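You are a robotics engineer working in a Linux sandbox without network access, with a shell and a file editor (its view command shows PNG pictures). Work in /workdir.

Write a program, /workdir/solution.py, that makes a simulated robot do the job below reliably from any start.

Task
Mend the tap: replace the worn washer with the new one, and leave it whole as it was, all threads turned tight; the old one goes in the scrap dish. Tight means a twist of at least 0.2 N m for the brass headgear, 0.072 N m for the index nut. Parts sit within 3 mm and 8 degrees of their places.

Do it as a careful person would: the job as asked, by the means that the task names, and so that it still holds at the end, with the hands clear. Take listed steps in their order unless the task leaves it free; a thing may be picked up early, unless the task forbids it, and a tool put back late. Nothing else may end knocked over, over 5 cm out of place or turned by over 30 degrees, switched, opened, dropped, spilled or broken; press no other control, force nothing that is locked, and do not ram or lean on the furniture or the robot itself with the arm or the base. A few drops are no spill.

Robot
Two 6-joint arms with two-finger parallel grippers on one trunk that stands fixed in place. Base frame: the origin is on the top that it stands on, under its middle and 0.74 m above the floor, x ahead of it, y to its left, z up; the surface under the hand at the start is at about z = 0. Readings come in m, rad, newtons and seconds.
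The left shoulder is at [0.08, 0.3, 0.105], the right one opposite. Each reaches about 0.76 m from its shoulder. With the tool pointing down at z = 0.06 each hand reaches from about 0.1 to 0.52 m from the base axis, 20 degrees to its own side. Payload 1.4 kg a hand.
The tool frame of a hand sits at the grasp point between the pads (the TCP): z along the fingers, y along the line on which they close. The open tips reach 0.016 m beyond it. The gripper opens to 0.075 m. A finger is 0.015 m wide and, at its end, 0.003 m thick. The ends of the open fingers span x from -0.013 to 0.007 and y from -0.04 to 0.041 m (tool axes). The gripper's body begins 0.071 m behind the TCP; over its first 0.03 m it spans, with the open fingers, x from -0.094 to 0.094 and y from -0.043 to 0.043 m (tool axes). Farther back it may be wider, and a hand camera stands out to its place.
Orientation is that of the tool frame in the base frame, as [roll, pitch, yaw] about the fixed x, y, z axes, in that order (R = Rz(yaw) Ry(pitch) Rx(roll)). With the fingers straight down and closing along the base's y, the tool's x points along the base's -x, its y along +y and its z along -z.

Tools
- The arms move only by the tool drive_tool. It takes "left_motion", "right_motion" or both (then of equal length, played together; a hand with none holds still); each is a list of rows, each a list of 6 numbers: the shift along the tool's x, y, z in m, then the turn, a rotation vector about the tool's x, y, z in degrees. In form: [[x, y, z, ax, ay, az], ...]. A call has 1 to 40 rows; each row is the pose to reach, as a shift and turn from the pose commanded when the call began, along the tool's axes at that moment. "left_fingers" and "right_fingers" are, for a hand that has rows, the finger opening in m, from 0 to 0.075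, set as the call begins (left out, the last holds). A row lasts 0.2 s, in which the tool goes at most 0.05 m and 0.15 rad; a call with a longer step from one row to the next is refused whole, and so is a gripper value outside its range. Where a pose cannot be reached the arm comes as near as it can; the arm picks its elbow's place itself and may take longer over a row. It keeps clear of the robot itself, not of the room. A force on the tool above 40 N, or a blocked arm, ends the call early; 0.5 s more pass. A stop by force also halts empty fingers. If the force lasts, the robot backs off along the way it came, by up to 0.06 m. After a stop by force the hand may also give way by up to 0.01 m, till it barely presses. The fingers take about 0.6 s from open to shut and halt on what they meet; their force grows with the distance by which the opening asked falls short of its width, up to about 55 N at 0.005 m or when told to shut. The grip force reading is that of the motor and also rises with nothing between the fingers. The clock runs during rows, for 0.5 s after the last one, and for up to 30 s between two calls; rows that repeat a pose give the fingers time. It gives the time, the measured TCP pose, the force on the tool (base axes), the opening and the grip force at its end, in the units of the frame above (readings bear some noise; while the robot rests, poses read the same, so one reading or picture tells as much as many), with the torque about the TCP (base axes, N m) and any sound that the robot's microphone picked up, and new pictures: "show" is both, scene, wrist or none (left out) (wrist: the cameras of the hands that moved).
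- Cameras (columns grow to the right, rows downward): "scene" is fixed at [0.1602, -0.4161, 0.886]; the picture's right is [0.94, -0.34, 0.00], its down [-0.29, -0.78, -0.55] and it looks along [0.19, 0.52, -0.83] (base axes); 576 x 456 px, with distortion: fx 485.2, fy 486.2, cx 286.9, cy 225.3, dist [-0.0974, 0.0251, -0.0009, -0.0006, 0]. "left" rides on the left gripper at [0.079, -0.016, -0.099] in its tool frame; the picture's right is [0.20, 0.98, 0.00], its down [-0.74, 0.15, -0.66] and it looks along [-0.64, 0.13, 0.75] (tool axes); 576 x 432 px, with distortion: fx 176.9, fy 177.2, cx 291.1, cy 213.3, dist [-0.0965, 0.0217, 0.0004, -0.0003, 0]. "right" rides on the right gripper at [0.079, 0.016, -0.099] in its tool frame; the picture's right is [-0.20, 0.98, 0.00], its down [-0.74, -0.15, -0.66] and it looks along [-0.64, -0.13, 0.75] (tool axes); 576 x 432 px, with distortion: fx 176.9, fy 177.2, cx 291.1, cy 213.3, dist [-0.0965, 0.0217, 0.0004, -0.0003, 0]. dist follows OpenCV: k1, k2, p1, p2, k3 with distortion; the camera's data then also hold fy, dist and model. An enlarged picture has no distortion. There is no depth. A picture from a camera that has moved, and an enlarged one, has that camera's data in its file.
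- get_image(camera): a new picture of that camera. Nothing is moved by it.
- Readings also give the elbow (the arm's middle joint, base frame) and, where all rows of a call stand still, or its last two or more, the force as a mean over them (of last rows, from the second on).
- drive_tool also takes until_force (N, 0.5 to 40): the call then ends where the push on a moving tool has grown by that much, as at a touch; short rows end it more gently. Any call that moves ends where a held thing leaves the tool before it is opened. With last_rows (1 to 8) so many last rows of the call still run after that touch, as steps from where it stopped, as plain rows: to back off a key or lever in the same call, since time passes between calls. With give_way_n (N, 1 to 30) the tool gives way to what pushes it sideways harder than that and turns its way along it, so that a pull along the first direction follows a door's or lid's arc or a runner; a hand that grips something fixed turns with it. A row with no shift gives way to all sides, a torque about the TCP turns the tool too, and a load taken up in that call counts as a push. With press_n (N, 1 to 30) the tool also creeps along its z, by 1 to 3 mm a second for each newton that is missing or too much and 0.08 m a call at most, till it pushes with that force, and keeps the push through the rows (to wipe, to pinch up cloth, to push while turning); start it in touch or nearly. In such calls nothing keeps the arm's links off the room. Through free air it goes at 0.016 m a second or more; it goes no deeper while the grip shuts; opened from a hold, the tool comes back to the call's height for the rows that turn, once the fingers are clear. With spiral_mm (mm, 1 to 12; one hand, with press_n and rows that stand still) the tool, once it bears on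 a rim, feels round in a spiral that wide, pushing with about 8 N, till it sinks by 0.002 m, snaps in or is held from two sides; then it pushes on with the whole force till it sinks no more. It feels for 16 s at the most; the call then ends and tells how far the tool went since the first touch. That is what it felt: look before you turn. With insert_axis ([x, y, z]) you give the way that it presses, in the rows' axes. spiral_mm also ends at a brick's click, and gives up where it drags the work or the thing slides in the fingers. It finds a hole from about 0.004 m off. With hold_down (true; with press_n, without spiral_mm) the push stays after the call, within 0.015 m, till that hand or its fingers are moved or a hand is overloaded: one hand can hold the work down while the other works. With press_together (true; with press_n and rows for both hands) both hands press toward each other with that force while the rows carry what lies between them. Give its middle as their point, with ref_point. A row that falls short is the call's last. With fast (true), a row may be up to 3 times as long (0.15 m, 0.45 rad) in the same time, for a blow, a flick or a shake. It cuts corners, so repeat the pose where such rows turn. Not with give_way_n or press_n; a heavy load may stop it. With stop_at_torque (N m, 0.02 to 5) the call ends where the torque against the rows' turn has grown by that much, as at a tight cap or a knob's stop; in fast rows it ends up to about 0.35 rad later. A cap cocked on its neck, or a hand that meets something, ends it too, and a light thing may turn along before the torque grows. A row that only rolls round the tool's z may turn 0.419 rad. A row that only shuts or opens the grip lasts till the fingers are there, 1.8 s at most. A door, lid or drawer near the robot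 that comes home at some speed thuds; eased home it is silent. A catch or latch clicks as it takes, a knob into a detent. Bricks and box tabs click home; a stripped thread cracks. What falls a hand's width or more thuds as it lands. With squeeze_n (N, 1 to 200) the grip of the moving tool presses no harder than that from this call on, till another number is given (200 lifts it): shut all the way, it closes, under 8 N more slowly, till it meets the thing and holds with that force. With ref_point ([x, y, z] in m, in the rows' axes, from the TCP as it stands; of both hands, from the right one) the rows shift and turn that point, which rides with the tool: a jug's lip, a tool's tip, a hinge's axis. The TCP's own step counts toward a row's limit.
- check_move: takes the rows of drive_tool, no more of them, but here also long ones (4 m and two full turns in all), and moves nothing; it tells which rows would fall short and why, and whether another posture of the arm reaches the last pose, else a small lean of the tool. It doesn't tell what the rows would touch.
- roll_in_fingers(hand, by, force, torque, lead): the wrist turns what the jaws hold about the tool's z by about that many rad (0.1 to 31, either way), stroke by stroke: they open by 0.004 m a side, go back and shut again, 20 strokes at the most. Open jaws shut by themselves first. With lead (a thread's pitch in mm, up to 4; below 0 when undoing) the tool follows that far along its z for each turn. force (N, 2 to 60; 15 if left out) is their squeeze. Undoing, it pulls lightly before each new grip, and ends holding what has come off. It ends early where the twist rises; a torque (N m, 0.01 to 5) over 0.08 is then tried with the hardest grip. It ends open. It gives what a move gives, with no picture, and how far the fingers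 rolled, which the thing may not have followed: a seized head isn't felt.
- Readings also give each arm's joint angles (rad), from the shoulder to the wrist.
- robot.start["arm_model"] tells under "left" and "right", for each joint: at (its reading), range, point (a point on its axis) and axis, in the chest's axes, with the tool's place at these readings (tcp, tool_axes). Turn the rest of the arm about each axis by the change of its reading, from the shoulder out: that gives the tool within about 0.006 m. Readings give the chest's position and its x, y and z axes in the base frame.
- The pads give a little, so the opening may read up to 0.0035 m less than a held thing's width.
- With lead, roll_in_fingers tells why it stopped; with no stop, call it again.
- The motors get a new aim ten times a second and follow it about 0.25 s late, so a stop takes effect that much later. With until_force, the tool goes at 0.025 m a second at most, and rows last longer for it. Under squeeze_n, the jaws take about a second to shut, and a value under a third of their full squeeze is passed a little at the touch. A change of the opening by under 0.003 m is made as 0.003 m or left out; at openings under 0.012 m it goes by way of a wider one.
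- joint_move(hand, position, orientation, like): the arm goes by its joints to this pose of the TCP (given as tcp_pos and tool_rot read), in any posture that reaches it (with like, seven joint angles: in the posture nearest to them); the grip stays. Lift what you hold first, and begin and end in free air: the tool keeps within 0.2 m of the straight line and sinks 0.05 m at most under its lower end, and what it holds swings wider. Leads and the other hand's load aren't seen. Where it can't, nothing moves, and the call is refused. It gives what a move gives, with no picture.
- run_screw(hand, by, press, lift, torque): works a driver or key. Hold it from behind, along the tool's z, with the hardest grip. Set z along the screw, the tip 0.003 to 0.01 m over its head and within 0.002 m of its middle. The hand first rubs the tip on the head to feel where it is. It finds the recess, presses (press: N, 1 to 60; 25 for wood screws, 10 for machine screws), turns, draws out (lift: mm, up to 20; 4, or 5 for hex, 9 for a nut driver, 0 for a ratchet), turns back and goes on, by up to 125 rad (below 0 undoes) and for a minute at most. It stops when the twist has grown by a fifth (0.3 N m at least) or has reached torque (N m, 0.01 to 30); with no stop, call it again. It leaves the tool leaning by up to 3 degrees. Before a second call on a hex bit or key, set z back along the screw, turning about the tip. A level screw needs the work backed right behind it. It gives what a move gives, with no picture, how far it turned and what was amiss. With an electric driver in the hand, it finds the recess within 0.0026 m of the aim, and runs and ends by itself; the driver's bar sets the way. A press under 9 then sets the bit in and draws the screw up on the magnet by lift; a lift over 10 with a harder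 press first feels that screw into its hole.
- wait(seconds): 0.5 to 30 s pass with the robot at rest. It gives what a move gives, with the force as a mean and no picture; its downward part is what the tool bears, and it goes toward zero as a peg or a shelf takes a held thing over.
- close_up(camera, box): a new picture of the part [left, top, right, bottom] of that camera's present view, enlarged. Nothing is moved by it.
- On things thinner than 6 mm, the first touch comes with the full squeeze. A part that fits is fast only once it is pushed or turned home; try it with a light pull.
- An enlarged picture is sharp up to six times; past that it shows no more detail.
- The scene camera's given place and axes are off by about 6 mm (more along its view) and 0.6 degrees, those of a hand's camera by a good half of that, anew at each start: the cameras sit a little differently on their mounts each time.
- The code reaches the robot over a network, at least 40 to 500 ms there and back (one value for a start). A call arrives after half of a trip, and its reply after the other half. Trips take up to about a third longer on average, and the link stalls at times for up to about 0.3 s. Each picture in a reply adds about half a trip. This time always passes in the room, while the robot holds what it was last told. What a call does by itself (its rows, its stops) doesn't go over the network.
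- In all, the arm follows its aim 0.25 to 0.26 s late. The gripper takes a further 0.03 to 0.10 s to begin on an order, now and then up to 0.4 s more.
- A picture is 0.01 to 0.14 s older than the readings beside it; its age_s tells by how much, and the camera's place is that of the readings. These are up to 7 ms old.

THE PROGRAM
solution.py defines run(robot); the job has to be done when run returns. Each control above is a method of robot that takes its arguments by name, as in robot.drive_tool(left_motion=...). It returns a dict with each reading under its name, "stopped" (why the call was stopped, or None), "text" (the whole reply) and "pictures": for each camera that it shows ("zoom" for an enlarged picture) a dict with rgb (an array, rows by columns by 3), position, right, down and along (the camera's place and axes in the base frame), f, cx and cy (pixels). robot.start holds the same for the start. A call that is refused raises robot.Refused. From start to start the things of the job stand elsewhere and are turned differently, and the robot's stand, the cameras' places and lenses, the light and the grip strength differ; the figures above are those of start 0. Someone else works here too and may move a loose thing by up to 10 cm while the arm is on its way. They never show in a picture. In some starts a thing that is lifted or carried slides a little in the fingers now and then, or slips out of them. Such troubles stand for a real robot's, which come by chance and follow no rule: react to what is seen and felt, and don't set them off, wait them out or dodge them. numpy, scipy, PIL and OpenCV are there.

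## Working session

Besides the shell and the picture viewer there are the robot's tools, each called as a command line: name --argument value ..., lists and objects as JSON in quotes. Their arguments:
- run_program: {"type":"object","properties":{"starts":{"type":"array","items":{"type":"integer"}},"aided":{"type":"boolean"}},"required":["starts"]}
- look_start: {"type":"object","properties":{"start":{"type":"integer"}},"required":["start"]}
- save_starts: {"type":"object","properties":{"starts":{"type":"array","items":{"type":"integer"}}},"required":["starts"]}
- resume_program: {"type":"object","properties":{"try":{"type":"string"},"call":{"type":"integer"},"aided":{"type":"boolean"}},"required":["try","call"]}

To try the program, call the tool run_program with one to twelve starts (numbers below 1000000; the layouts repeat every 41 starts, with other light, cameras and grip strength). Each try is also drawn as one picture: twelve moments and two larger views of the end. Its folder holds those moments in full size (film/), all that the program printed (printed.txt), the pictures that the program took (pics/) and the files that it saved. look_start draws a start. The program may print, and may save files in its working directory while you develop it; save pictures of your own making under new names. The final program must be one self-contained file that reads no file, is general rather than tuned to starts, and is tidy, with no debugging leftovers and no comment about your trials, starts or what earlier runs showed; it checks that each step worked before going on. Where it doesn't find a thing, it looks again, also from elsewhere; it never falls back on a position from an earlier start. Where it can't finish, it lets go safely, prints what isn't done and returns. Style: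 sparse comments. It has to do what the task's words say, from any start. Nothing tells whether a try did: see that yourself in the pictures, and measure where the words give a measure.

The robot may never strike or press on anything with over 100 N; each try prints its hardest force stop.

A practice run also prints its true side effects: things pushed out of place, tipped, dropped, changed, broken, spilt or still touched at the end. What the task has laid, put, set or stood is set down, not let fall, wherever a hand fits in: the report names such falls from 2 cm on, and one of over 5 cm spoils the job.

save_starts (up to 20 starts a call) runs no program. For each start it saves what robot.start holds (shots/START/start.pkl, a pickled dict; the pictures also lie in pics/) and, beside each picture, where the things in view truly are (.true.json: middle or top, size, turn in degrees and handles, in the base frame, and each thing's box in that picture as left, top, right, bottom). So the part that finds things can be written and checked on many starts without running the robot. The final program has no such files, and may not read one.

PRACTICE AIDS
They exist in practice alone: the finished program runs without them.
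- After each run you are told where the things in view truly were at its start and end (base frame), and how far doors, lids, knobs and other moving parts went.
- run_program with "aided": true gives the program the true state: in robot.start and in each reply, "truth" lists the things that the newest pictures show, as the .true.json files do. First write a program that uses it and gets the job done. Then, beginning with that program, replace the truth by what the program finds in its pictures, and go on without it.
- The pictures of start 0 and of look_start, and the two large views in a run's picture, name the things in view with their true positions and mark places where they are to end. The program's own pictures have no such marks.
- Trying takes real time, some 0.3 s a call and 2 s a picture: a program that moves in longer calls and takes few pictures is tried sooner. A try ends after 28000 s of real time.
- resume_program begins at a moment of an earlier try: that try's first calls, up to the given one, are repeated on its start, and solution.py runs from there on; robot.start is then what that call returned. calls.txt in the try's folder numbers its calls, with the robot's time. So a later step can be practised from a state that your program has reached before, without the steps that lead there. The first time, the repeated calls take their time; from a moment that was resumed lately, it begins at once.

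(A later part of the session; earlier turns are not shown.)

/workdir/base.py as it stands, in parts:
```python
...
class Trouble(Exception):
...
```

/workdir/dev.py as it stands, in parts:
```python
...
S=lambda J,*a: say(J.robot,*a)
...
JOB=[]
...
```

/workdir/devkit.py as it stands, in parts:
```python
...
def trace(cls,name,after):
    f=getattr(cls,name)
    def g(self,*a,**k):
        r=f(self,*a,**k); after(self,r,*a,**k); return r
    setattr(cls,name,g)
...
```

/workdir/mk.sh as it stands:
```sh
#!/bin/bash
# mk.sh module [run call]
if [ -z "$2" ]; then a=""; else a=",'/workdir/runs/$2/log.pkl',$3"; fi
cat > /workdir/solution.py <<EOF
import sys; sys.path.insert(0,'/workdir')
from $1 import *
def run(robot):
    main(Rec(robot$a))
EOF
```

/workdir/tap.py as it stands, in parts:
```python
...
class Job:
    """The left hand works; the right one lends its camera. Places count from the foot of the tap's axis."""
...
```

View /workdir/views/s33.png

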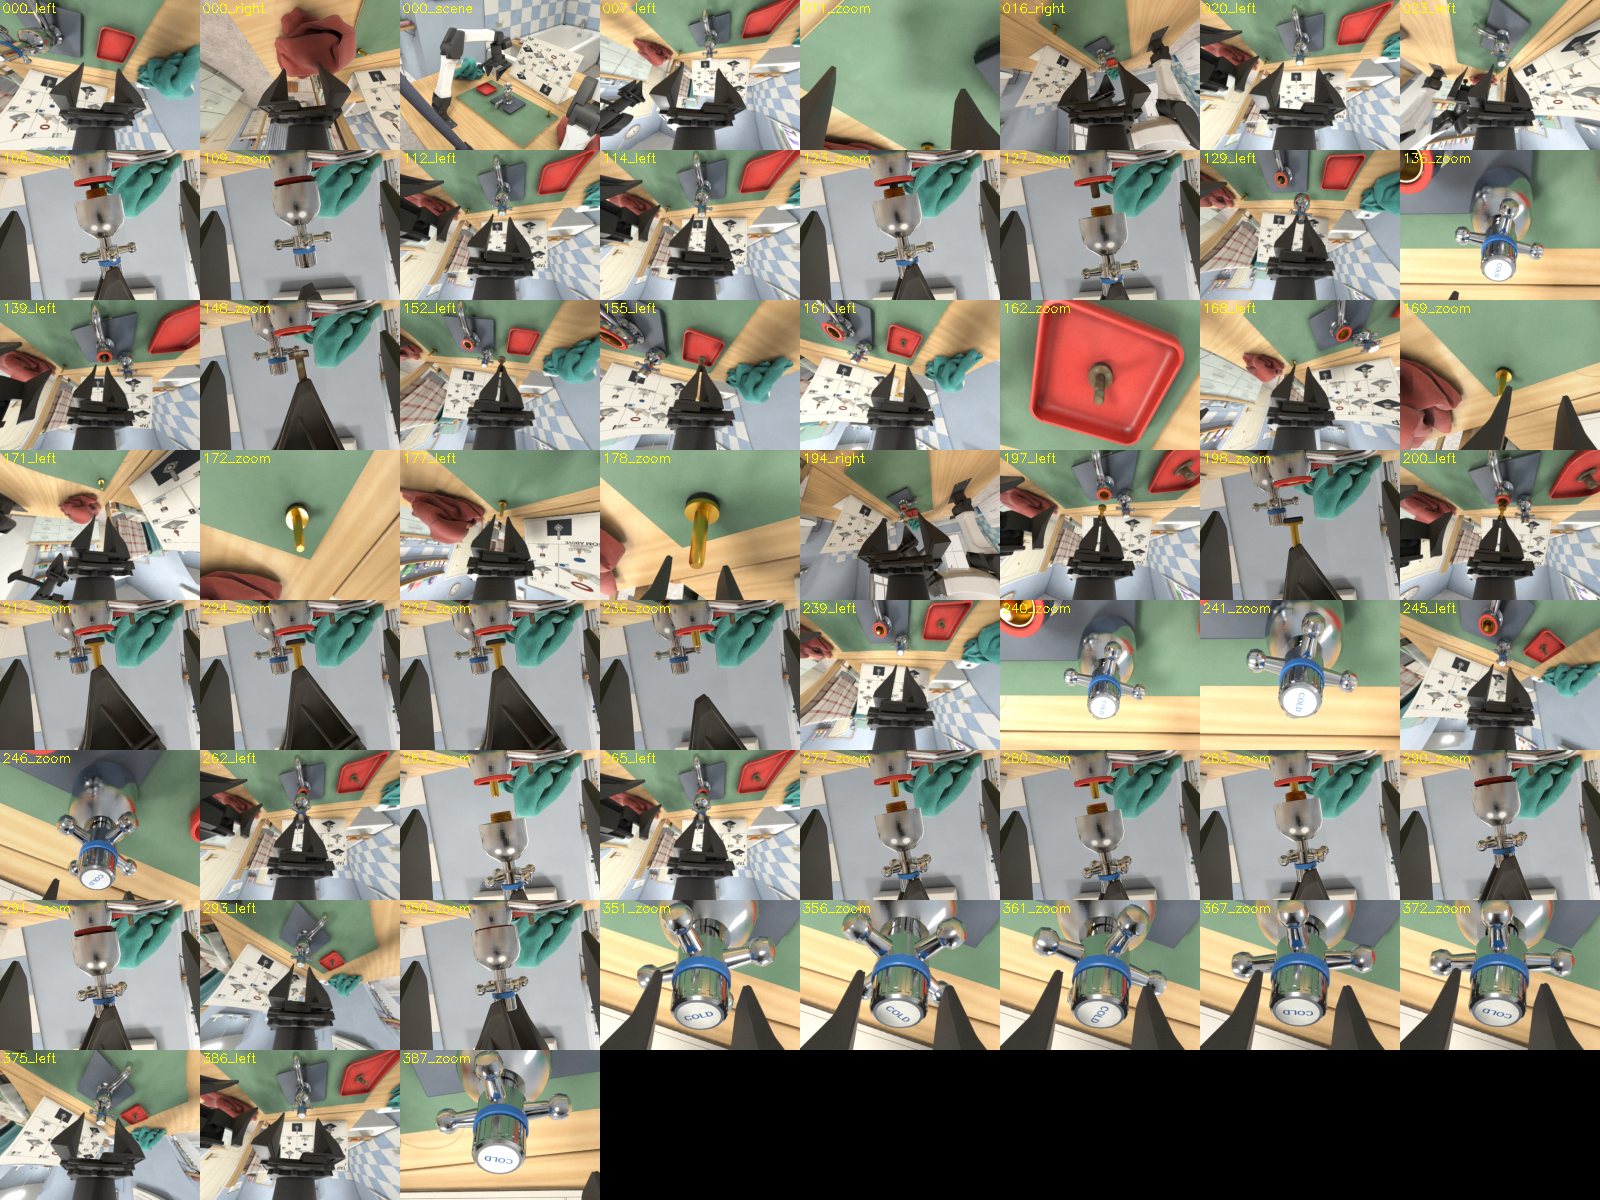

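View /workdir/views/s29.png

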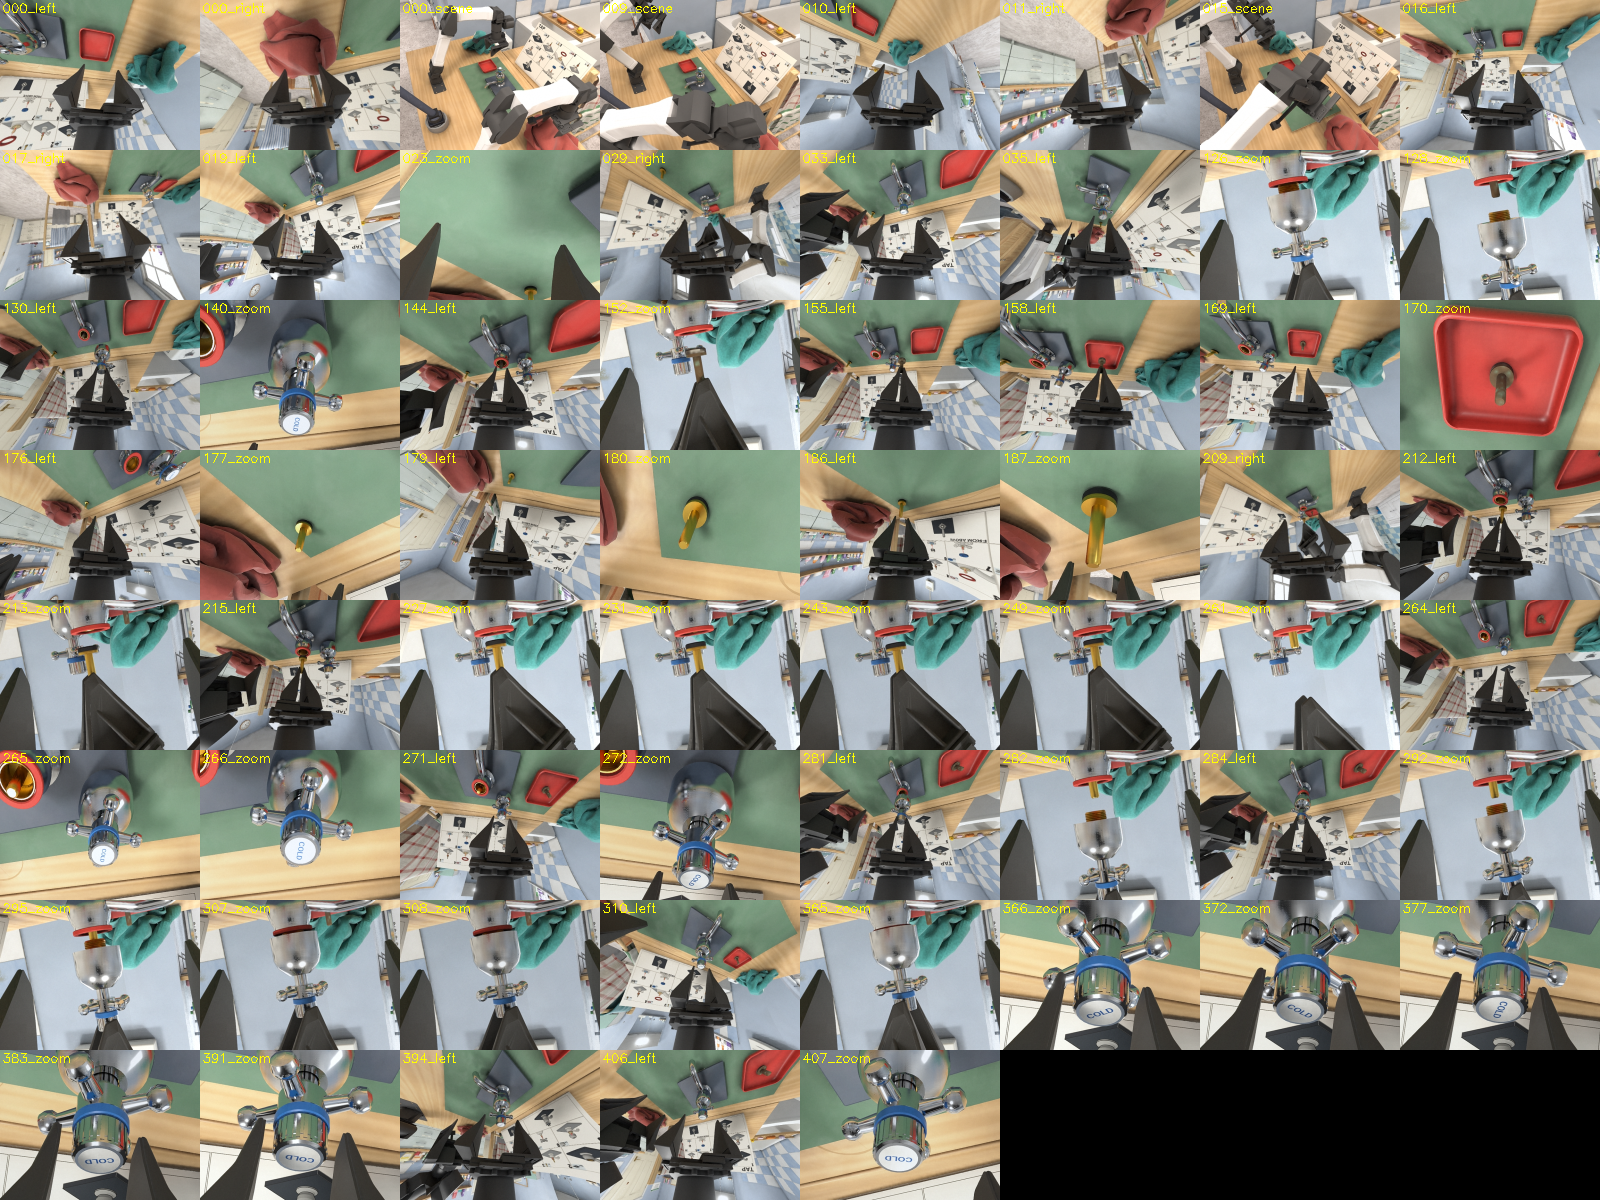

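run_program --starts '[34,35,36,37,38,39,40]'

```text
start 34: the program ran to its end; ended at 643 s after 264 calls; force stops 0; side effects: none; picture: runs/053_start34/film.png
truly, at the start (base frame, m): new washer middle [0.423, 0.049, 0.029], turned -119.0 degrees; brass headgear middle [0.375, 0.2, 0.1], turned -90.0 degrees; chrome shroud middle [0.375, 0.2, 0.086], turned -90.0 degrees; cross handle middle [0.375, 0.2, 0.121], turned -90.0 degrees; marker ring middle [0.375, 0.2, 0.129], turned -90.0 degrees; index nut middle [0.375, 0.2, 0.139], turned -90.0 degrees; tap scrap top [0.375, 0.375, 0.013], turned -90.0 degrees; scrap dish middle [0.375, 0.375, 0.02], turned -90.0 degrees; red shorts middle [0.412, -0.195, 0.033], its own corners (two of the hem, then the upper outer ends) [[0.363, -0.184, 0.001], [0.369, -0.302, 0.001], [0.478, -0.314, 0.004], [0.504, -0.166, 0.003]], the middle of its top edge [0.433, -0.271, 0.001], 18% lying open; spare tap body middle [0.358, 0.2, 0.039], turned -90.0 degrees; tap mending board middle [0.345, 0.2, 0.005], turned -90.0 degrees; tap leaflet middle [0.651, 0.227, 0.133], turned -93.0 degrees; teal t-shirt middle [0.419, 0.625, 0.035], its own corners (two of the hem, then the upper outer ends) [[0.338, 0.63, 0.002], [0.414, 0.648, 0.001], [0.435, 0.527, 0.001], [0.358, 0.698, 0.003]], the middle of its top edge [0.511, 0.572, 0.002], 17% lying open; tea towel middle [0.722, -0.161, 0.191], its own corners [[0.856, -0.15, 0.088], [0.611, -0.15, 0.066], [0.593, -0.172, 0.082], [0.833, -0.166, 0.065]], 10% lying open
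truly, at the end (base frame, m): brass headgear middle [0.375, 0.2, 0.1], turned -65.0 degrees; chrome shroud middle [0.375, 0.2, 0.086], turned -65.0 degrees; cross handle middle [0.375, 0.2, 0.121], turned -91.0 degrees; marker ring middle [0.375, 0.2, 0.129], turned -91.0 degrees; index nut middle [0.375, 0.2, 0.139], turned -122.0 degrees; worn washer middle [0.372, 0.373, 0.033], turned -60.0 degrees; tap scrap top [0.375, 0.375, 0.013], turned -90.0 degrees; spare tap body middle [0.358, 0.2, 0.039], turned -90.0 degrees; tap mending board middle [0.345, 0.2, 0.005], turned -90.0 degrees; scrap dish middle [0.375, 0.375, 0.02], turned -90.0 degrees; red shorts middle [0.412, -0.195, 0.033], its own corners (two of the hem, then the upper outer ends) [[0.363, -0.184, 0.001], [0.369, -0.302, 0.001], [0.478, -0.314, 0.004], [0.504, -0.166, 0.003]], the middle of its top edge [0.433, -0.271, 0.001], 18% lying open; tap leaflet middle [0.651, 0.227, 0.133], turned -93.0 degrees

start 35: the program ran to its end; ended at 643 s after 303 calls; force stops 0; side effects: none; picture: runs/053_start35/film.png
truly, at the start (base frame, m): new washer middle [0.336, 0.003, 0.029], turned 149.0 degrees; brass headgear middle [0.375, 0.2, 0.1], turned -90.0 degrees; chrome shroud middle [0.375, 0.2, 0.086], turned -90.0 degrees; cross handle middle [0.375, 0.2, 0.121], turned -90.0 degrees; marker ring middle [0.375, 0.2, 0.129], turned -90.0 degrees; index nut middle [0.375, 0.2, 0.139], turned -90.0 degrees; tap scrap top [0.375, 0.375, 0.013], turned -90.0 degrees; red shorts middle [0.412, -0.195, 0.033], its own corners (two of the hem, then the upper outer ends) [[0.363, -0.184, 0.001], [0.369, -0.302, 0.001], [0.478, -0.314, 0.004], [0.504, -0.166, 0.003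]], the middle of its top edge [0.433, -0.271, 0.001], 18% lying open; scrap dish middle [0.375, 0.375, 0.02], turned -90.0 degrees; spare tap body middle [0.358, 0.2, 0.039], turned -90.0 degrees; tap mending board middle [0.345, 0.2, 0.005], turned -90.0 degrees; tap leaflet middle [0.67, 0.216, 0.133], turned -89.0 degrees; teal t-shirt middle [0.419, 0.625, 0.035], its own corners (two of the hem, then the upper outer ends) [[0.338, 0.63, 0.002], [0.414, 0.648, 0.001], [0.435, 0.527, 0.001], [0.358, 0.698, 0.003]], the middle of its top edge [0.511, 0.572, 0.002], 17% lying open; tea towel middle [0.722, -0.161, 0.191], its own corners [[0.856, -0.15, 0.088], [0.611, -0.15, 0.066], [0.593, -0.172, 0.082], [0.833, -0.166, 0.065]], 10% lying open
truly, at the end (base frame, m): brass headgear middle [0.375, 0.2, 0.1], turned -65.0 degrees; chrome shroud middle [0.375, 0.2, 0.086], turned -65.0 degrees; cross handle middle [0.375, 0.2, 0.121], turned -92.0 degrees; marker ring middle [0.375, 0.2, 0.129], turned -91.0 degrees; index nut middle [0.375, 0.2, 0.139], turned -108.0 degrees; worn washer middle [0.375, 0.374, 0.033], turned -58.0 degrees; tap scrap top [0.375, 0.375, 0.013], turned -90.0 degrees; spare tap body middle [0.358, 0.2, 0.039], turned -90.0 degrees; tap mending board middle [0.345, 0.2, 0.005], turned -90.0 degrees; scrap dish middle [0.375, 0.375, 0.02], turned -90.0 degrees; red shorts middle [0.412, -0.195, 0.033], its own corners (two of the hem, then the upper outer ends) [[0.363, -0.184, 0.001], [0.369, -0.302, 0.001], [0.478, -0.314, 0.004], [0.504, -0.166, 0.003]], the middle of its top edge [0.433, -0.271, 0.001], 18% lying open; tap leaflet middle [0.67, 0.216, 0.133], turned -89.0 degrees

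start 36: the program ran to its end; ended at 593 s after 277 calls; force stops 0; side effects: none; picture: runs/053_start36/film.png
truly, at the start (base frame, m): new washer middle [0.312, 0.044, 0.029], turned -132.0 degrees; brass headgear middle [0.325, 0.15, 0.1], turned -90.0 degrees; chrome shroud middle [0.325, 0.15, 0.086], turned -90.0 degrees; cross handle middle [0.325, 0.15, 0.121], turned -90.0 degrees; marker ring middle [0.325, 0.15, 0.129], turned -90.0 degrees; index nut middle [0.325, 0.15, 0.139], turned -90.0 degrees; tap scrap top [0.325, 0.325, 0.013], turned -90.0 degrees; red shorts middle [0.362, -0.245, 0.033], its own corners (two of the hem, then the upper outer ends) [[0.313, -0.234, 0.001], [0.319, -0.352, 0.001], [0.428, -0.364, 0.004], [0.454, -0.216, 0.003]], the middle of its top edge [0.383, -0.321, 0.001], 18% lying open; scrap dish middle [0.325, 0.325, 0.02], turned -90.0 degrees; spare tap body middle [0.308, 0.15, 0.039], turned -90.0 degrees; tap mending board middle [0.295, 0.15, 0.005], turned -90.0 degrees; tap leaflet middle [0.613, 0.132, 0.133], turned -86.0 degrees; tea towel middle [0.672, -0.211, 0.191], its own corners [[0.806, -0.2, 0.088], [0.561, -0.2, 0.066], [0.543, -0.222, 0.082], [0.783, -0.216, 0.065]], 10% lying open; teal t-shirt middle [0.369, 0.575, 0.035], its own corners (two of the hem, then the upper outer ends) [[0.288, 0.58, 0.002], [0.364, 0.598, 0.001], [0.385, 0.477, 0.001], [0.308, 0.648, 0.003]], the middle of its top edge [0.461, 0.522, 0.002], 17% lying open; tea towel middle [0.734, -0.209, -0.104], its own corners [[0.877, -0.199, -0.205], [0.611, -0.196, -0.229], [0.592, -0.215, -0.205], [0.863, -0.218, -0.225]], 10% lying open
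truly, at the end (base frame, m): brass headgear middle [0.325, 0.15, 0.1], turned -66.0 degrees; chrome shroud middle [0.325, 0.15, 0.086], turned -66.0 degrees; cross handle middle [0.325, 0.15, 0.121], turned -91.0 degrees; marker ring middle [0.325, 0.15, 0.129], turned -91.0 degrees; index nut middle [0.325, 0.15, 0.139], turned -107.0 degrees; worn washer middle [0.323, 0.325, 0.033], turned -56.0 degrees; tap scrap top [0.325, 0.325, 0.013], turned -90.0 degrees; spare tap body middle [0.308, 0.15, 0.039], turned -90.0 degrees; tap mending board middle [0.295, 0.15, 0.005], turned -90.0 degrees; scrap dish middle [0.325, 0.325, 0.02], turned -90.0 degrees; red shorts middle [0.362, -0.245, 0.033], its own corners (two of the hem, then the upper outer ends) [[0.313, -0.234, 0.001], [0.319, -0.352, 0.001], [0.428, -0.364, 0.004], [0.454, -0.216, 0.003]], the middle of its top edge [0.383, -0.321, 0.001], 18% lying open; tap leaflet middle [0.613, 0.132, 0.133], turned -86.0 degrees; tea towel middle [0.672, -0.211, 0.191], its own corners [[0.806, -0.2, 0.088], [0.561, -0.2, 0.066], [0.543, -0.222, 0.082], [0.783, -0.216, 0.065]], 10% lying open

start 37: the program ran to its end; ended at 551 s after 288 calls; force stops 0; side effects: none; picture: runs/053_start37/film.png
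truly, at the start (base frame, m): new washer middle [0.366, 0.016, 0.029], turned 109.0 degrees; brass headgear middle [0.325, 0.15, 0.1], turned -90.0 degrees; chrome shroud middle [0.325, 0.15, 0.086], turned -90.0 degrees; cross handle middle [0.325, 0.15, 0.121], turned -90.0 degrees; marker ring middle [0.325, 0.15, 0.129], turned -90.0 degrees; index nut middle [0.325, 0.15, 0.139], turned -90.0 degrees; tap scrap top [0.325, 0.325, 0.013], turned -90.0 degrees; red shorts middle [0.362, -0.245, 0.033], its own corners (two of the hem, then the upper outer ends) [[0.313, -0.234, 0.001], [0.319, -0.352, 0.001], [0.428, -0.364, 0.004], [0.454, -0.216, 0.003]], the middle of its top edge [0.383, -0.321, 0.001], 18% lying open; scrap dish middle [0.325, 0.325, 0.02], turned -90.0 degrees; spare tap body middle [0.308, 0.15, 0.039], turned -90.0 degrees; tap mending board middle [0.295, 0.15, 0.005], turned -90.0 degrees; tap leaflet middle [0.624, 0.213, 0.133], turned -85.0 degrees; tea towel middle [0.672, -0.211, 0.191], its own corners [[0.806, -0.2, 0.088], [0.561, -0.2, 0.066], [0.543, -0.222, 0.082], [0.783, -0.216, 0.065]], 10% lying open; teal t-shirt middle [0.369, 0.575, 0.035], its own corners (two of the hem, then the upper outer ends) [[0.288, 0.58, 0.002], [0.364, 0.598, 0.001], [0.385, 0.477, 0.001], [0.308, 0.648, 0.003]], the middle of its top edge [0.461, 0.522, 0.002], 17% lying open; tea towel middle [0.734, -0.209, -0.104], its own corners [[0.877, -0.199, -0.205], [0.611, -0.196, -0.229], [0.592, -0.215, -0.205], [0.863, -0.218, -0.225]], 10% lying open
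truly, at the end (base frame, m): brass headgear middle [0.325, 0.15, 0.1], turned -66.0 degrees; chrome shroud middle [0.326, 0.15, 0.086], turned -66.0 degrees; cross handle middle [0.325, 0.15, 0.121], turned -89.0 degrees; marker ring middle [0.325, 0.15, 0.129], turned -89.0 degrees; index nut middle [0.325, 0.15, 0.139], turned -107.0 degrees; worn washer middle [0.323, 0.324, 0.033], turned -56.0 degrees; tap scrap top [0.325, 0.325, 0.013], turned -90.0 degrees; spare tap body middle [0.308, 0.15, 0.039], turned -90.0 degrees; tap mending board middle [0.295, 0.15, 0.005], turned -90.0 degrees; red shorts middle [0.362, -0.245, 0.033], its own corners (two of the hem, then the upper outer ends) [[0.313, -0.234, 0.001], [0.319, -0.352, 0.001], [0.428, -0.364, 0.004], [0.454, -0.216, 0.003]], the middle of its top edge [0.383, -0.321, 0.001], 18% lying open; scrap dish middle [0.325, 0.325, 0.02], turned -90.0 degrees; tap leaflet middle [0.624, 0.213, 0.133], turned -85.0 degrees; tea towel middle [0.672, -0.211, 0.191], its own corners [[0.806, -0.2, 0.088], [0.561, -0.2, 0.066], [0.543, -0.222, 0.082], [0.783, -0.216, 0.065]], 10% lying open

start 38: the program ran to its end; ended at 631 s after 296 calls; force stops 0; side effects: none; picture: runs/053_start38/film.png
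truly, at the start (base frame, m): new washer middle [0.303, 0.035, 0.029], turned -132.0 degrees; brass headgear middle [0.375, 0.2, 0.1], turned -90.0 degrees; chrome shroud middle [0.375, 0.2, 0.086], turned -90.0 degrees; cross handle middle [0.375, 0.2, 0.121], turned -90.0 degrees; marker ring middle [0.375, 0.2, 0.129], turned -90.0 degrees; index nut middle [0.375, 0.2, 0.139], turned -90.0 degrees; tap scrap top [0.375, 0.375, 0.013], turned -90.0 degrees; scrap dish middle [0.375, 0.375, 0.02], turned -90.0 degrees; red shorts middle [0.412, -0.195, 0.033], its own corners (two of the hem, then the upper outer ends) [[0.363, -0.184, 0.001], [0.369, -0.302, 0.001], [0.478, -0.314, 0.004], [0.504, -0.166, 0.003]], the middle of its top edge [0.433, -0.271, 0.001], 18% lying open; spare tap body middle [0.358, 0.2, 0.039], turned -90.0 degrees; tap mending board middle [0.345, 0.2, 0.005], turned -90.0 degrees; tap leaflet middle [0.651, 0.16, 0.133], turned -86.0 degrees; teal t-shirt middle [0.419, 0.625, 0.035], its own corners (two of the hem, then the upper outer ends) [[0.338, 0.63, 0.002], [0.414, 0.648, 0.001], [0.435, 0.527, 0.001], [0.358, 0.698, 0.003]], the middle of its top edge [0.511, 0.572, 0.002], 17% lying open; tea towel middle [0.722, -0.161, 0.191], its own corners [[0.856, -0.15, 0.088], [0.611, -0.15, 0.066], [0.593, -0.172, 0.082], [0.833, -0.166, 0.065]], 10% lying open
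truly, at the end (base frame, m): brass headgear middle [0.375, 0.2, 0.1], turned -64.0 degrees; chrome shroud middle [0.374, 0.199, 0.086], turned -64.0 degrees; cross handle middle [0.375, 0.2, 0.121], turned -90.0 degrees; marker ring middle [0.375, 0.2, 0.129], turned -90.0 degrees; index nut middle [0.375, 0.2, 0.139], turned -107.0 degrees; worn washer middle [0.373, 0.374, 0.033], turned -60.0 degrees; tap scrap top [0.375, 0.375, 0.013], turned -90.0 degrees; spare tap body middle [0.358, 0.2, 0.039], turned -90.0 degrees; tap mending board middle [0.345, 0.2, 0.005], turned -90.0 degrees; scrap dish middle [0.375, 0.375, 0.02], turned -90.0 degrees; tap leaflet middle [0.651, 0.16, 0.133], turned -86.0 degrees; red shorts middle [0.412, -0.195, 0.033], its own corners (two of the hem, then the upper outer ends) [[0.363, -0.184, 0.001], [0.369, -0.302, 0.001], [0.478, -0.314, 0.004], [0.504, -0.166, 0.003]], the middle of its top edge [0.433, -0.271, 0.001], 18% lying open

start 39: the program ran to its end; ended at 97 s after 61 calls; force stops 0; side effects: none; picture: runs/053_start39/film.png
truly, at the start (base frame, m): new washer middle [0.303, 0.082, 0.029], turned 28.0 degrees; brass headgear middle [0.325, 0.2, 0.1], turned -90.0 degrees; chrome shroud middle [0.325, 0.2, 0.086], turned -90.0 degrees; cross handle middle [0.325, 0.2, 0.121], turned -90.0 degrees; marker ring middle [0.325, 0.2, 0.129], turned -90.0 degrees; index nut middle [0.325, 0.2, 0.139], turned -90.0 degrees; tap scrap top [0.325, 0.375, 0.013], turned -90.0 degrees; red shorts middle [0.362, -0.195, 0.033], its own corners (two of the hem, then the upper outer ends) [[0.313, -0.184, 0.001], [0.319, -0.302, 0.001], [0.428, -0.314, 0.004], [0.454, -0.166, 0.003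]], the middle of its top edge [0.383, -0.271, 0.001], 18% lying open; scrap dish middle [0.325, 0.375, 0.02], turned -90.0 degrees; spare tap body middle [0.308, 0.2, 0.039], turned -90.0 degrees; tap mending board middle [0.295, 0.2, 0.005], turned -90.0 degrees; tap leaflet middle [0.607, 0.248, 0.133], turned -87.0 degrees; tea towel middle [0.672, -0.161, 0.191], its own corners [[0.806, -0.15, 0.088], [0.561, -0.15, 0.066], [0.543, -0.172, 0.082], [0.783, -0.166, 0.065]], 10% lying open; teal t-shirt middle [0.369, 0.625, 0.035], its own corners (two of the hem, then the upper outer ends) [[0.288, 0.63, 0.002], [0.364, 0.648, 0.001], [0.385, 0.527, 0.001], [0.308, 0.698, 0.003]], the middle of its top edge [0.461, 0.572, 0.002], 17% lying open; tea towel middle [0.734, -0.159, -0.104], its own corners [[0.877, -0.149, -0.205], [0.611, -0.146, -0.229], [0.592, -0.165, -0.205], [0.863, -0.168, -0.225]], 10% lying open
truly, at the end (base frame, m): new washer middle [0.303, 0.082, 0.029], turned 28.0 degrees; brass headgear middle [0.325, 0.2, 0.1], turned -90.0 degrees; chrome shroud middle [0.325, 0.2, 0.086], turned -90.0 degrees; cross handle middle [0.325, 0.2, 0.121], turned -90.0 degrees; marker ring middle [0.325, 0.2, 0.129], turned -90.0 degrees; index nut middle [0.325, 0.2, 0.139], turned -90.0 degrees; tap scrap top [0.325, 0.375, 0.013], turned -90.0 degrees; spare tap body middle [0.308, 0.2, 0.039], turned -90.0 degrees; tap mending board middle [0.295, 0.2, 0.005], turned -90.0 degrees; scrap dish middle [0.325, 0.375, 0.02], turned -90.0 degrees; red shorts middle [0.362, -0.195, 0.033], its own corners (two of the hem, then the upper outer ends) [[0.313, -0.184, 0.001], [0.319, -0.302, 0.001], [0.428, -0.314, 0.004], [0.454, -0.166, 0.003]], the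 middle of its top edge [0.383, -0.271, 0.001], 18% lying open; tap leaflet middle [0.607, 0.248, 0.133], turned -87.0 degrees; tea towel middle [0.672, -0.161, 0.191], its own corners [[0.806, -0.15, 0.088], [0.561, -0.15, 0.066], [0.543, -0.172, 0.082], [0.783, -0.166, 0.065]], 10% lying open
Stopped, as the fingers do not find the index nut. Not done: take the top off the tap; put the worn washer in the scrap dish; fit the new washer; screw the top back in; tighten both threads

start 40: the program ran to its end; ended at 540 s after 278 calls; force stops 0; side effects: none; picture: runs/053_start40/film.png
truly, at the start (base frame, m): new washer middle [0.38, 0.012, 0.029], turned -108.0 degrees; brass headgear middle [0.375, 0.2, 0.1], turned -90.0 degrees; chrome shroud middle [0.375, 0.2, 0.086], turned -90.0 degrees; cross handle middle [0.375, 0.2, 0.121], turned -90.0 degrees; marker ring middle [0.375, 0.2, 0.129], turned -90.0 degrees; index nut middle [0.375, 0.2, 0.139], turned -90.0 degrees; tap scrap top [0.375, 0.375, 0.013], turned -90.0 degrees; scrap dish middle [0.375, 0.375, 0.02], turned -90.0 degrees; spare tap body middle [0.358, 0.2, 0.039], turned -90.0 degrees; red shorts middle [0.412, -0.195, 0.033], its own corners (two of the hem, then the upper outer ends) [[0.363, -0.184, 0.001], [0.369, -0.302, 0.001], [0.478, -0.314, 0.004], [0.504, -0.166, 0.003]], the middle of its top edge [0.433, -0.271, 0.001], 18% lying open; tap mending board middle [0.345, 0.2, 0.005], turned -90.0 degrees; tap leaflet middle [0.659, 0.22, 0.133], turned -91.0 degrees; teal t-shirt middle [0.419, 0.625, 0.035], its own corners (two of the hem, then the upper outer ends) [[0.338, 0.63, 0.002], [0.414, 0.648, 0.001], [0.435, 0.527, 0.001], [0.358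, 0.698, 0.003]], the middle of its top edge [0.511, 0.572, 0.002], 17% lying open; tea towel middle [0.722, -0.161, 0.191], its own corners [[0.856, -0.15, 0.088], [0.611, -0.15, 0.066], [0.593, -0.172, 0.082], [0.833, -0.166, 0.065]], 10% lying open
truly, at the end (base frame, m): brass headgear middle [0.375, 0.2, 0.1], turned -65.0 degrees; chrome shroud middle [0.375, 0.2, 0.086], turned -65.0 degrees; cross handle middle [0.375, 0.2, 0.121], turned -89.0 degrees; marker ring middle [0.375, 0.2, 0.129], turned -89.0 degrees; index nut middle [0.375, 0.2, 0.139], turned -122.0 degrees; worn washer middle [0.374, 0.376, 0.033], turned -59.0 degrees; tap scrap top [0.375, 0.375, 0.013], turned -90.0 degrees; spare tap body middle [0.358, 0.2, 0.039], turned -90.0 degrees; tap mending board middle [0.345, 0.2, 0.005], turned -90.0 degrees; scrap dish middle [0.375, 0.375, 0.02], turned -90.0 degrees; red shorts middle [0.412, -0.195, 0.033], its own corners (two of the hem, then the upper outer ends) [[0.363, -0.184, 0.001], [0.369, -0.302, 0.001], [0.478, -0.314, 0.004], [0.504, -0.166, 0.003]], the middle of its top edge [0.433, -0.271, 0.001], 18% lying open; tap leaflet middle [0.659, 0.22, 0.133], turned -91.0 degrees
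```

```bash
cd /workdir && cat runs/053_start39/calls.txt | awk '{printf "%s:%s ", $1, substr($4,1,5)}'; echo; ls runs/053_start39/pics | grep png | tr '\n' ' '; python - <<'EOF'
import glob,cv2,numpy as np,os
fs=[f for f in sorted(glob.glob('/workdir/runs/053_start39/pics/*.png')) if not os.path.basename(f).startswith('000')]
T=[]
for f in fs:
    im=cv2.resize(cv2.imread(f),(480,360),interpolation=cv2.INTER_AREA); cv2.putText(im,os.path.basename(f)[:-4],(2,14),0,0.55,(0,255,255),1); T.append(im)
while len(T)%3: T.append(np.zeros_like(T[0]))
cv2.imwrite('/workdir/views/s39.png',np.vstack([np.hstack(T[i:i+3]) for i in range(0,len(T),3)]))
EOF
```

```text
1:joint 2:drive 3:joint 4:drive 5:drive 6:get_i 7:drive 8:drive 9:close 10:drive 11:drive 12:drive 13:get_i 14:drive 15:drive 16:get_i 17:drive 18:get_i 19:drive 20:drive 21:drive 22:drive 23:drive 24:drive 25:drive 26:drive 27:drive 28:drive 29:drive 30:drive 31:drive 32:drive 33:drive 34:drive 35:drive 36:get_i 37:drive 38:drive 39:drive 40:drive 41:drive 42:get_i 43:drive 44:drive 45:drive 46:drive 47:drive 48:get_i 49:drive 50:drive 51:drive 52:drive 53:drive 54:drive 55:drive 56:drive 57:drive 58:drive 59:drive 60:drive 61:drive 
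000_left.png 000_right.png 000_scene.png 007_left.png 011_zoom.png 016_right.png 020_left.png 022_left.png 044_left.png 052_left.png 059_left.png 
```

View /workdir/views/s39.png

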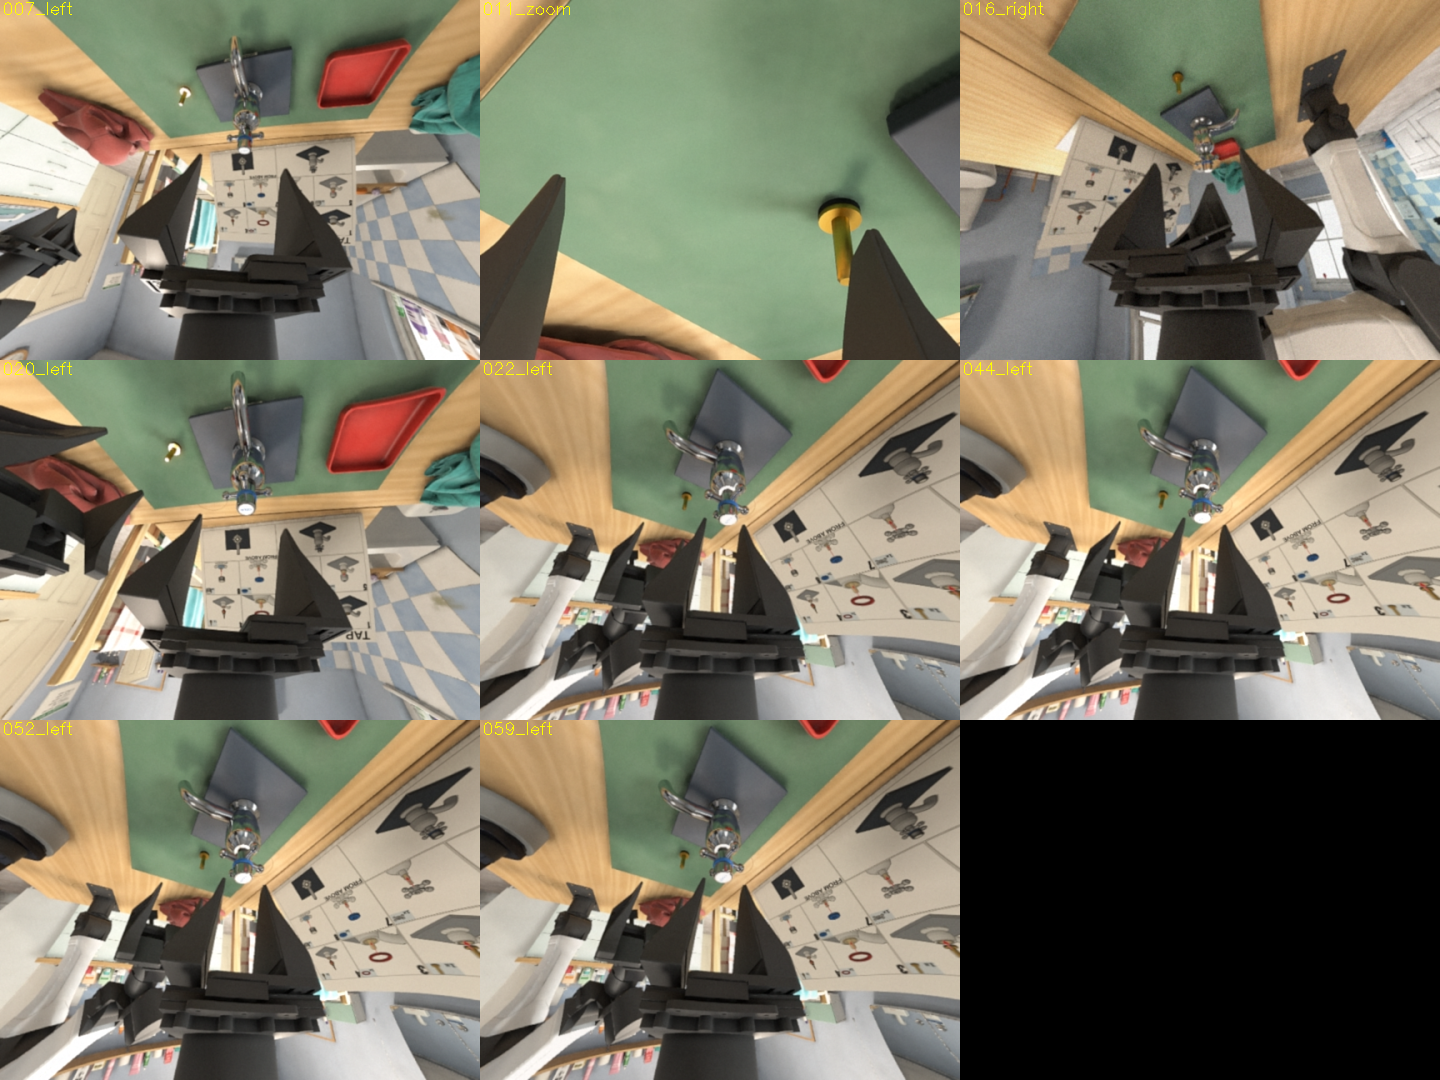

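```bash
cd /workdir && cat > dev11.py <<'EOF'
import dev
from dev import *
trace(Arm,'calibrate',lambda a,r: S(JOB[-1],'calibrate',r,'mount',a.mount[0]*1000))
def over(J): raise Trouble('the test is over')
Job.park_top=over
EOF
./mk.sh dev11
```

```text
(no output)
```

run_program --starts '[39]' --aided true

```text
start 39: the program ran to its end; ended at 234 s after 103 calls; force stops 0; side effects: none; picture: runs/054_start39/film.png
truly, at the start (base frame, m): new washer middle [0.303, 0.082, 0.029], turned 28.0 degrees; brass headgear middle [0.325, 0.2, 0.1], turned -90.0 degrees; chrome shroud middle [0.325, 0.2, 0.086], turned -90.0 degrees; cross handle middle [0.325, 0.2, 0.121], turned -90.0 degrees; marker ring middle [0.325, 0.2, 0.129], turned -90.0 degrees; index nut middle [0.325, 0.2, 0.139], turned -90.0 degrees; tap scrap top [0.325, 0.375, 0.013], turned -90.0 degrees; red shorts middle [0.362, -0.195, 0.033], its own corners (two of the hem, then the upper outer ends) [[0.313, -0.184, 0.001], [0.319, -0.302, 0.001], [0.428, -0.314, 0.004], [0.454, -0.166, 0.003]], the middle of its top edge [0.383, -0.271, 0.001], 18% lying open; scrap dish middle [0.325, 0.375, 0.02], turned -90.0 degrees; spare tap body middle [0.308, 0.2, 0.039], turned -90.0 degrees; tap mending board middle [0.295, 0.2, 0.005], turned -90.0 degrees; tap leaflet middle [0.607, 0.248, 0.133], turned -87.0 degrees; tea towel middle [0.672, -0.161, 0.191], its own corners [[0.806, -0.15, 0.088], [0.561, -0.15, 0.066], [0.543, -0.172, 0.082], [0.783, -0.166, 0.065]], 10% lying open; teal t-shirt middle [0.369, 0.625, 0.035], its own corners (two of the hem, then the upper outer ends) [[0.288, 0.63, 0.002], [0.364, 0.648, 0.001], [0.385, 0.527, 0.001], [0.308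, 0.698, 0.003]], the middle of its top edge [0.461, 0.572, 0.002], 17% lying open; tea towel middle [0.734, -0.159, -0.104], its own corners [[0.877, -0.149, -0.205], [0.611, -0.146, -0.229], [0.592, -0.165, -0.205], [0.863, -0.168, -0.225]], 10% lying open
truly, at the end (base frame, m): new washer middle [0.303, 0.082, 0.029], turned 28.0 degrees; fibre seal middle [0.325, 0.201, 0.069], turned -90.0 degrees; brass headgear middle [0.369, 0.261, 0.064], turned -25.0 degrees; chrome shroud middle [0.369, 0.261, 0.051], turned -28.0 degrees; cross handle middle [0.369, 0.261, 0.085], turned -24.0 degrees; marker ring middle [0.369, 0.261, 0.093], turned -23.0 degrees; index nut middle [0.369, 0.261, 0.103], turned -20.0 degrees; worn washer middle [0.326, 0.201, 0.065], turned -90.0 degrees; tap scrap top [0.325, 0.375, 0.013], turned -90.0 degrees; spare tap body middle [0.308, 0.2, 0.039], turned -90.0 degrees; tap mending board middle [0.295, 0.2, 0.005], turned -90.0 degrees; scrap dish middle [0.325, 0.375, 0.02], turned -90.0 degrees; tap leaflet middle [0.607, 0.248, 0.133], turned -87.0 degrees; red shorts middle [0.362, -0.195, 0.033], its own corners (two of the hem, then the upper outer ends) [[0.313, -0.184, 0.001], [0.319, -0.302, 0.001], [0.428, -0.314, 0.004], [0.454, -0.166, 0.003]], the middle of its top edge [0.383, -0.271, 0.001], 18% lying open; teal t-shirt middle [0.369, 0.625, 0.035], its own corners (two of the hem, then the upper outer ends) [[0.288, 0.63, 0.002], [0.364, 0.648, 0.001], [0.385, 0.527, 0.001], [0.308, 0.698, 0.003]], the middle of its top edge [0.461, 0.572, 0.002], 17% lying open; tea towel middle [0.672, -0.161, 0.191], its own corners [[0.806, -0.15, 0.088], [0.561, -0.15, 0.066], [0.543, -0.172, 0.082], [0.783, -0.166, 0.065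]], 10% lying open
Stopped, as the test is over. Not done: take the top off the tap; put the worn washer in the scrap dish; fit the new washer; screw the top back in; tighten both threads
```

```bash
cd /workdir && cp solution_v9.py solution.py; cut -c1-190 runs/054_start39/dev.txt | head -34; echo; for d in 050_start136 051_start141; do grep -E "grip|reach" runs/$d/dev.txt | head -4 | cut -c1-150; done; cat runs/053_start39/pics/011_zoom.json | tr -d '\n ' | cut -c1-600
```

```text
6 == find_tap None t 0
9 calibrate True mount [  83.7  -15.3 -100.9]
11 == find_fingertips None t 20
14 == watch None t 28
16 look p [  3.   -5.2 163. ] yaw -21 tilt 14.8 side 0.2 gap 75.0 Tz 0.00
18 look p [ -6.4  -1.9 152.8] yaw -70 tilt 17.7 side 2.8 gap 32.1 Tz 0.06
32 reach [  0.    0.  135.8] p [  0.2  -0.1 136.3] yaw -69 tilt 15.7 side 0.5 gap 32.1 Tz 0.01
33 grip True p [ -1.   -0.5 136.3] yaw -69 tilt 15.8 side 0.2 gap 18.1 Tz 0.03 56.9
34 turn p [ -3.1  -9.  137.1] yaw 29 tilt 13.2 side -1.9 gap 18.1 Tz -0.06
38 grip True p [ -0.6  -0.7 135.6] yaw -70 tilt 14.9 side -0.3 gap 18.2 Tz 0.03 57.4
39 turn p [ -3.   -8.9 136.4] yaw 29 tilt 13.2 side -1.5 gap 18.2 Tz -0.06
42 grip True p [ -0.7  -0.5 136.1] yaw -70 tilt 14.9 side -0.1 gap 18.1 Tz 0.02 57.1
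43 turn p [ -2.9  -8.7 136.9] yaw 29 tilt 13.2 side -1.6 gap 18.2 Tz -0.05
46 grip True p [ -0.8   0.3 137.2] yaw -70 tilt 15.2 side -0.3 gap 17.9 Tz 0.01 57.2
47 turn p [ -4.4  -9.6 137.5] yaw 29 tilt 12.7 side -1.7 gap 17.7 Tz -0.04
50 grip True p [ -0.8   0.  138.2] yaw -70 tilt 15.1 side -0.2 gap 17.5 Tz -0.03 57.4
51 turn p [ -3.7  -9.5 139. ] yaw 29 tilt 12.9 side -1.9 gap 18.1 Tz -0.04
54 grip True p [ -0.8  -0.3 138.3] yaw -70 tilt 14.9 side -0.3 gap 18.2 Tz 0.03 57.1
55 turn p [ -3.7  -9.1 138.9] yaw 29 tilt 13.1 side -1.5 gap 18.2 Tz -0.06
58 grip True p [ -0.8  -0.3 139.7] yaw -70 tilt 14.9 side -0.2 gap 18.1 Tz -0.03 56.6
59 turn p [ -3.3  -9.3 140.2] yaw 29 tilt 13.1 side -1.9 gap 18.1 Tz -0.05
62 grip True p [ -0.5  -0.2 139.8] yaw -70 tilt 15.1 side -0.0 gap 18.1 Tz -0.05 56.7
63 turn p [ -3.1  -8.8 140.2] yaw 29 tilt 13.1 side -1.5 gap 18.1 Tz -0.05
66 grip True p [ -0.8  -0.3 140.3] yaw -70 tilt 14.9 side -0.2 gap 18.1 Tz -0.03 57.2
67 turn p [ -3.9  -9.6 140.7] yaw 29 tilt 13.2 side -1.7 gap 18.1 Tz -0.07
70 grip False p [ -0.7   0.4 146.4] yaw -70 tilt 15.4 side 0.5 gap 0.0 Tz 0.03 42.7
73 look p [ -2.7   1.2 162.1] yaw -70 tilt 17.8 side 3.4 gap 34.0 Tz 0.01
77 reach [  0.    0.  140.8] p [  0.    0.5 140.7] yaw -70 tilt 14.7 side -0.4 gap 34.0 Tz 0.00
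78 grip True p [ -1.2   0.3 140.8] yaw -70 tilt 14.7 side -0.6 gap 17.7 Tz -0.02 57.0
79 turn p [ -3.9  -8.9 141.4] yaw 29 tilt 13.2 side -1.6 gap 18.1 Tz -0.07
82 grip True p [ -0.8  -0.1 140.4] yaw -70 tilt 14.9 side -0.2 gap 18.1 Tz 0.00 56.9
83 turn p [ -1.8  -7.7 141.6] yaw 29 tilt 13.6 side -1.5 gap 17.9 Tz -0.03
87 grip True p [  0.4  -0.1 140.4] yaw -70 tilt 15.1 side 0.1 gap 18.2 Tz 0.01 56.0
88 turn p [ -2.2  -2.4 140.8] yaw -20 tilt 14.7 side -1.2 gap 18.2 Tz -0.06

26 reach [  0.    0.  135.8] p [  0.    0.1 135.5] yaw -69 tilt 14.6 side -0.5 gap 31.8 Tz 0.00
27 grip True p [  0.1   0.1 135.5] yaw -69 tilt 14.6 side -0.5 gap 18.9 Tz 0.00 55.2
31 grip True p [  1.    0.  136.2] yaw -69 tilt 15.0 side 0.2 gap 18.5 Tz 0.00 55.2
35 grip True p [  0.8  -0.2 137.1] yaw -69 tilt 15.0 side 0.3 gap 18.5 Tz 0.02 54.8
22 reach [  0.    0.  135.8] p [ -0.6  -0.2 135.7] yaw -77 tilt 15.0 side -0.4 gap 32.3 Tz 0.01
23 grip True p [  0.4  -0.1 135.6] yaw -77 tilt 14.9 side -0.2 gap 19.0 Tz -0.02 51.9
29 grip True p [  0.    0.6 136. ] yaw -77 tilt 14.9 side -0.0 gap 19.0 Tz 0.06 52.1
33 grip True p [  0.7  -0.1 136.4] yaw -77 tilt 15.2 side 0.5 gap 18.7 Tz 0.03 51.9
{"position":[0.127,0.1734,0.1813],"right":[0.6689,0.7393,-0.0778],"down":[0.4645,-0.334,0.8202],"along":[0.5804,-0.5847,-0.5668],"f":644.5,"cx":280.1,"cy":318.1,"age_s":0.087}
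```

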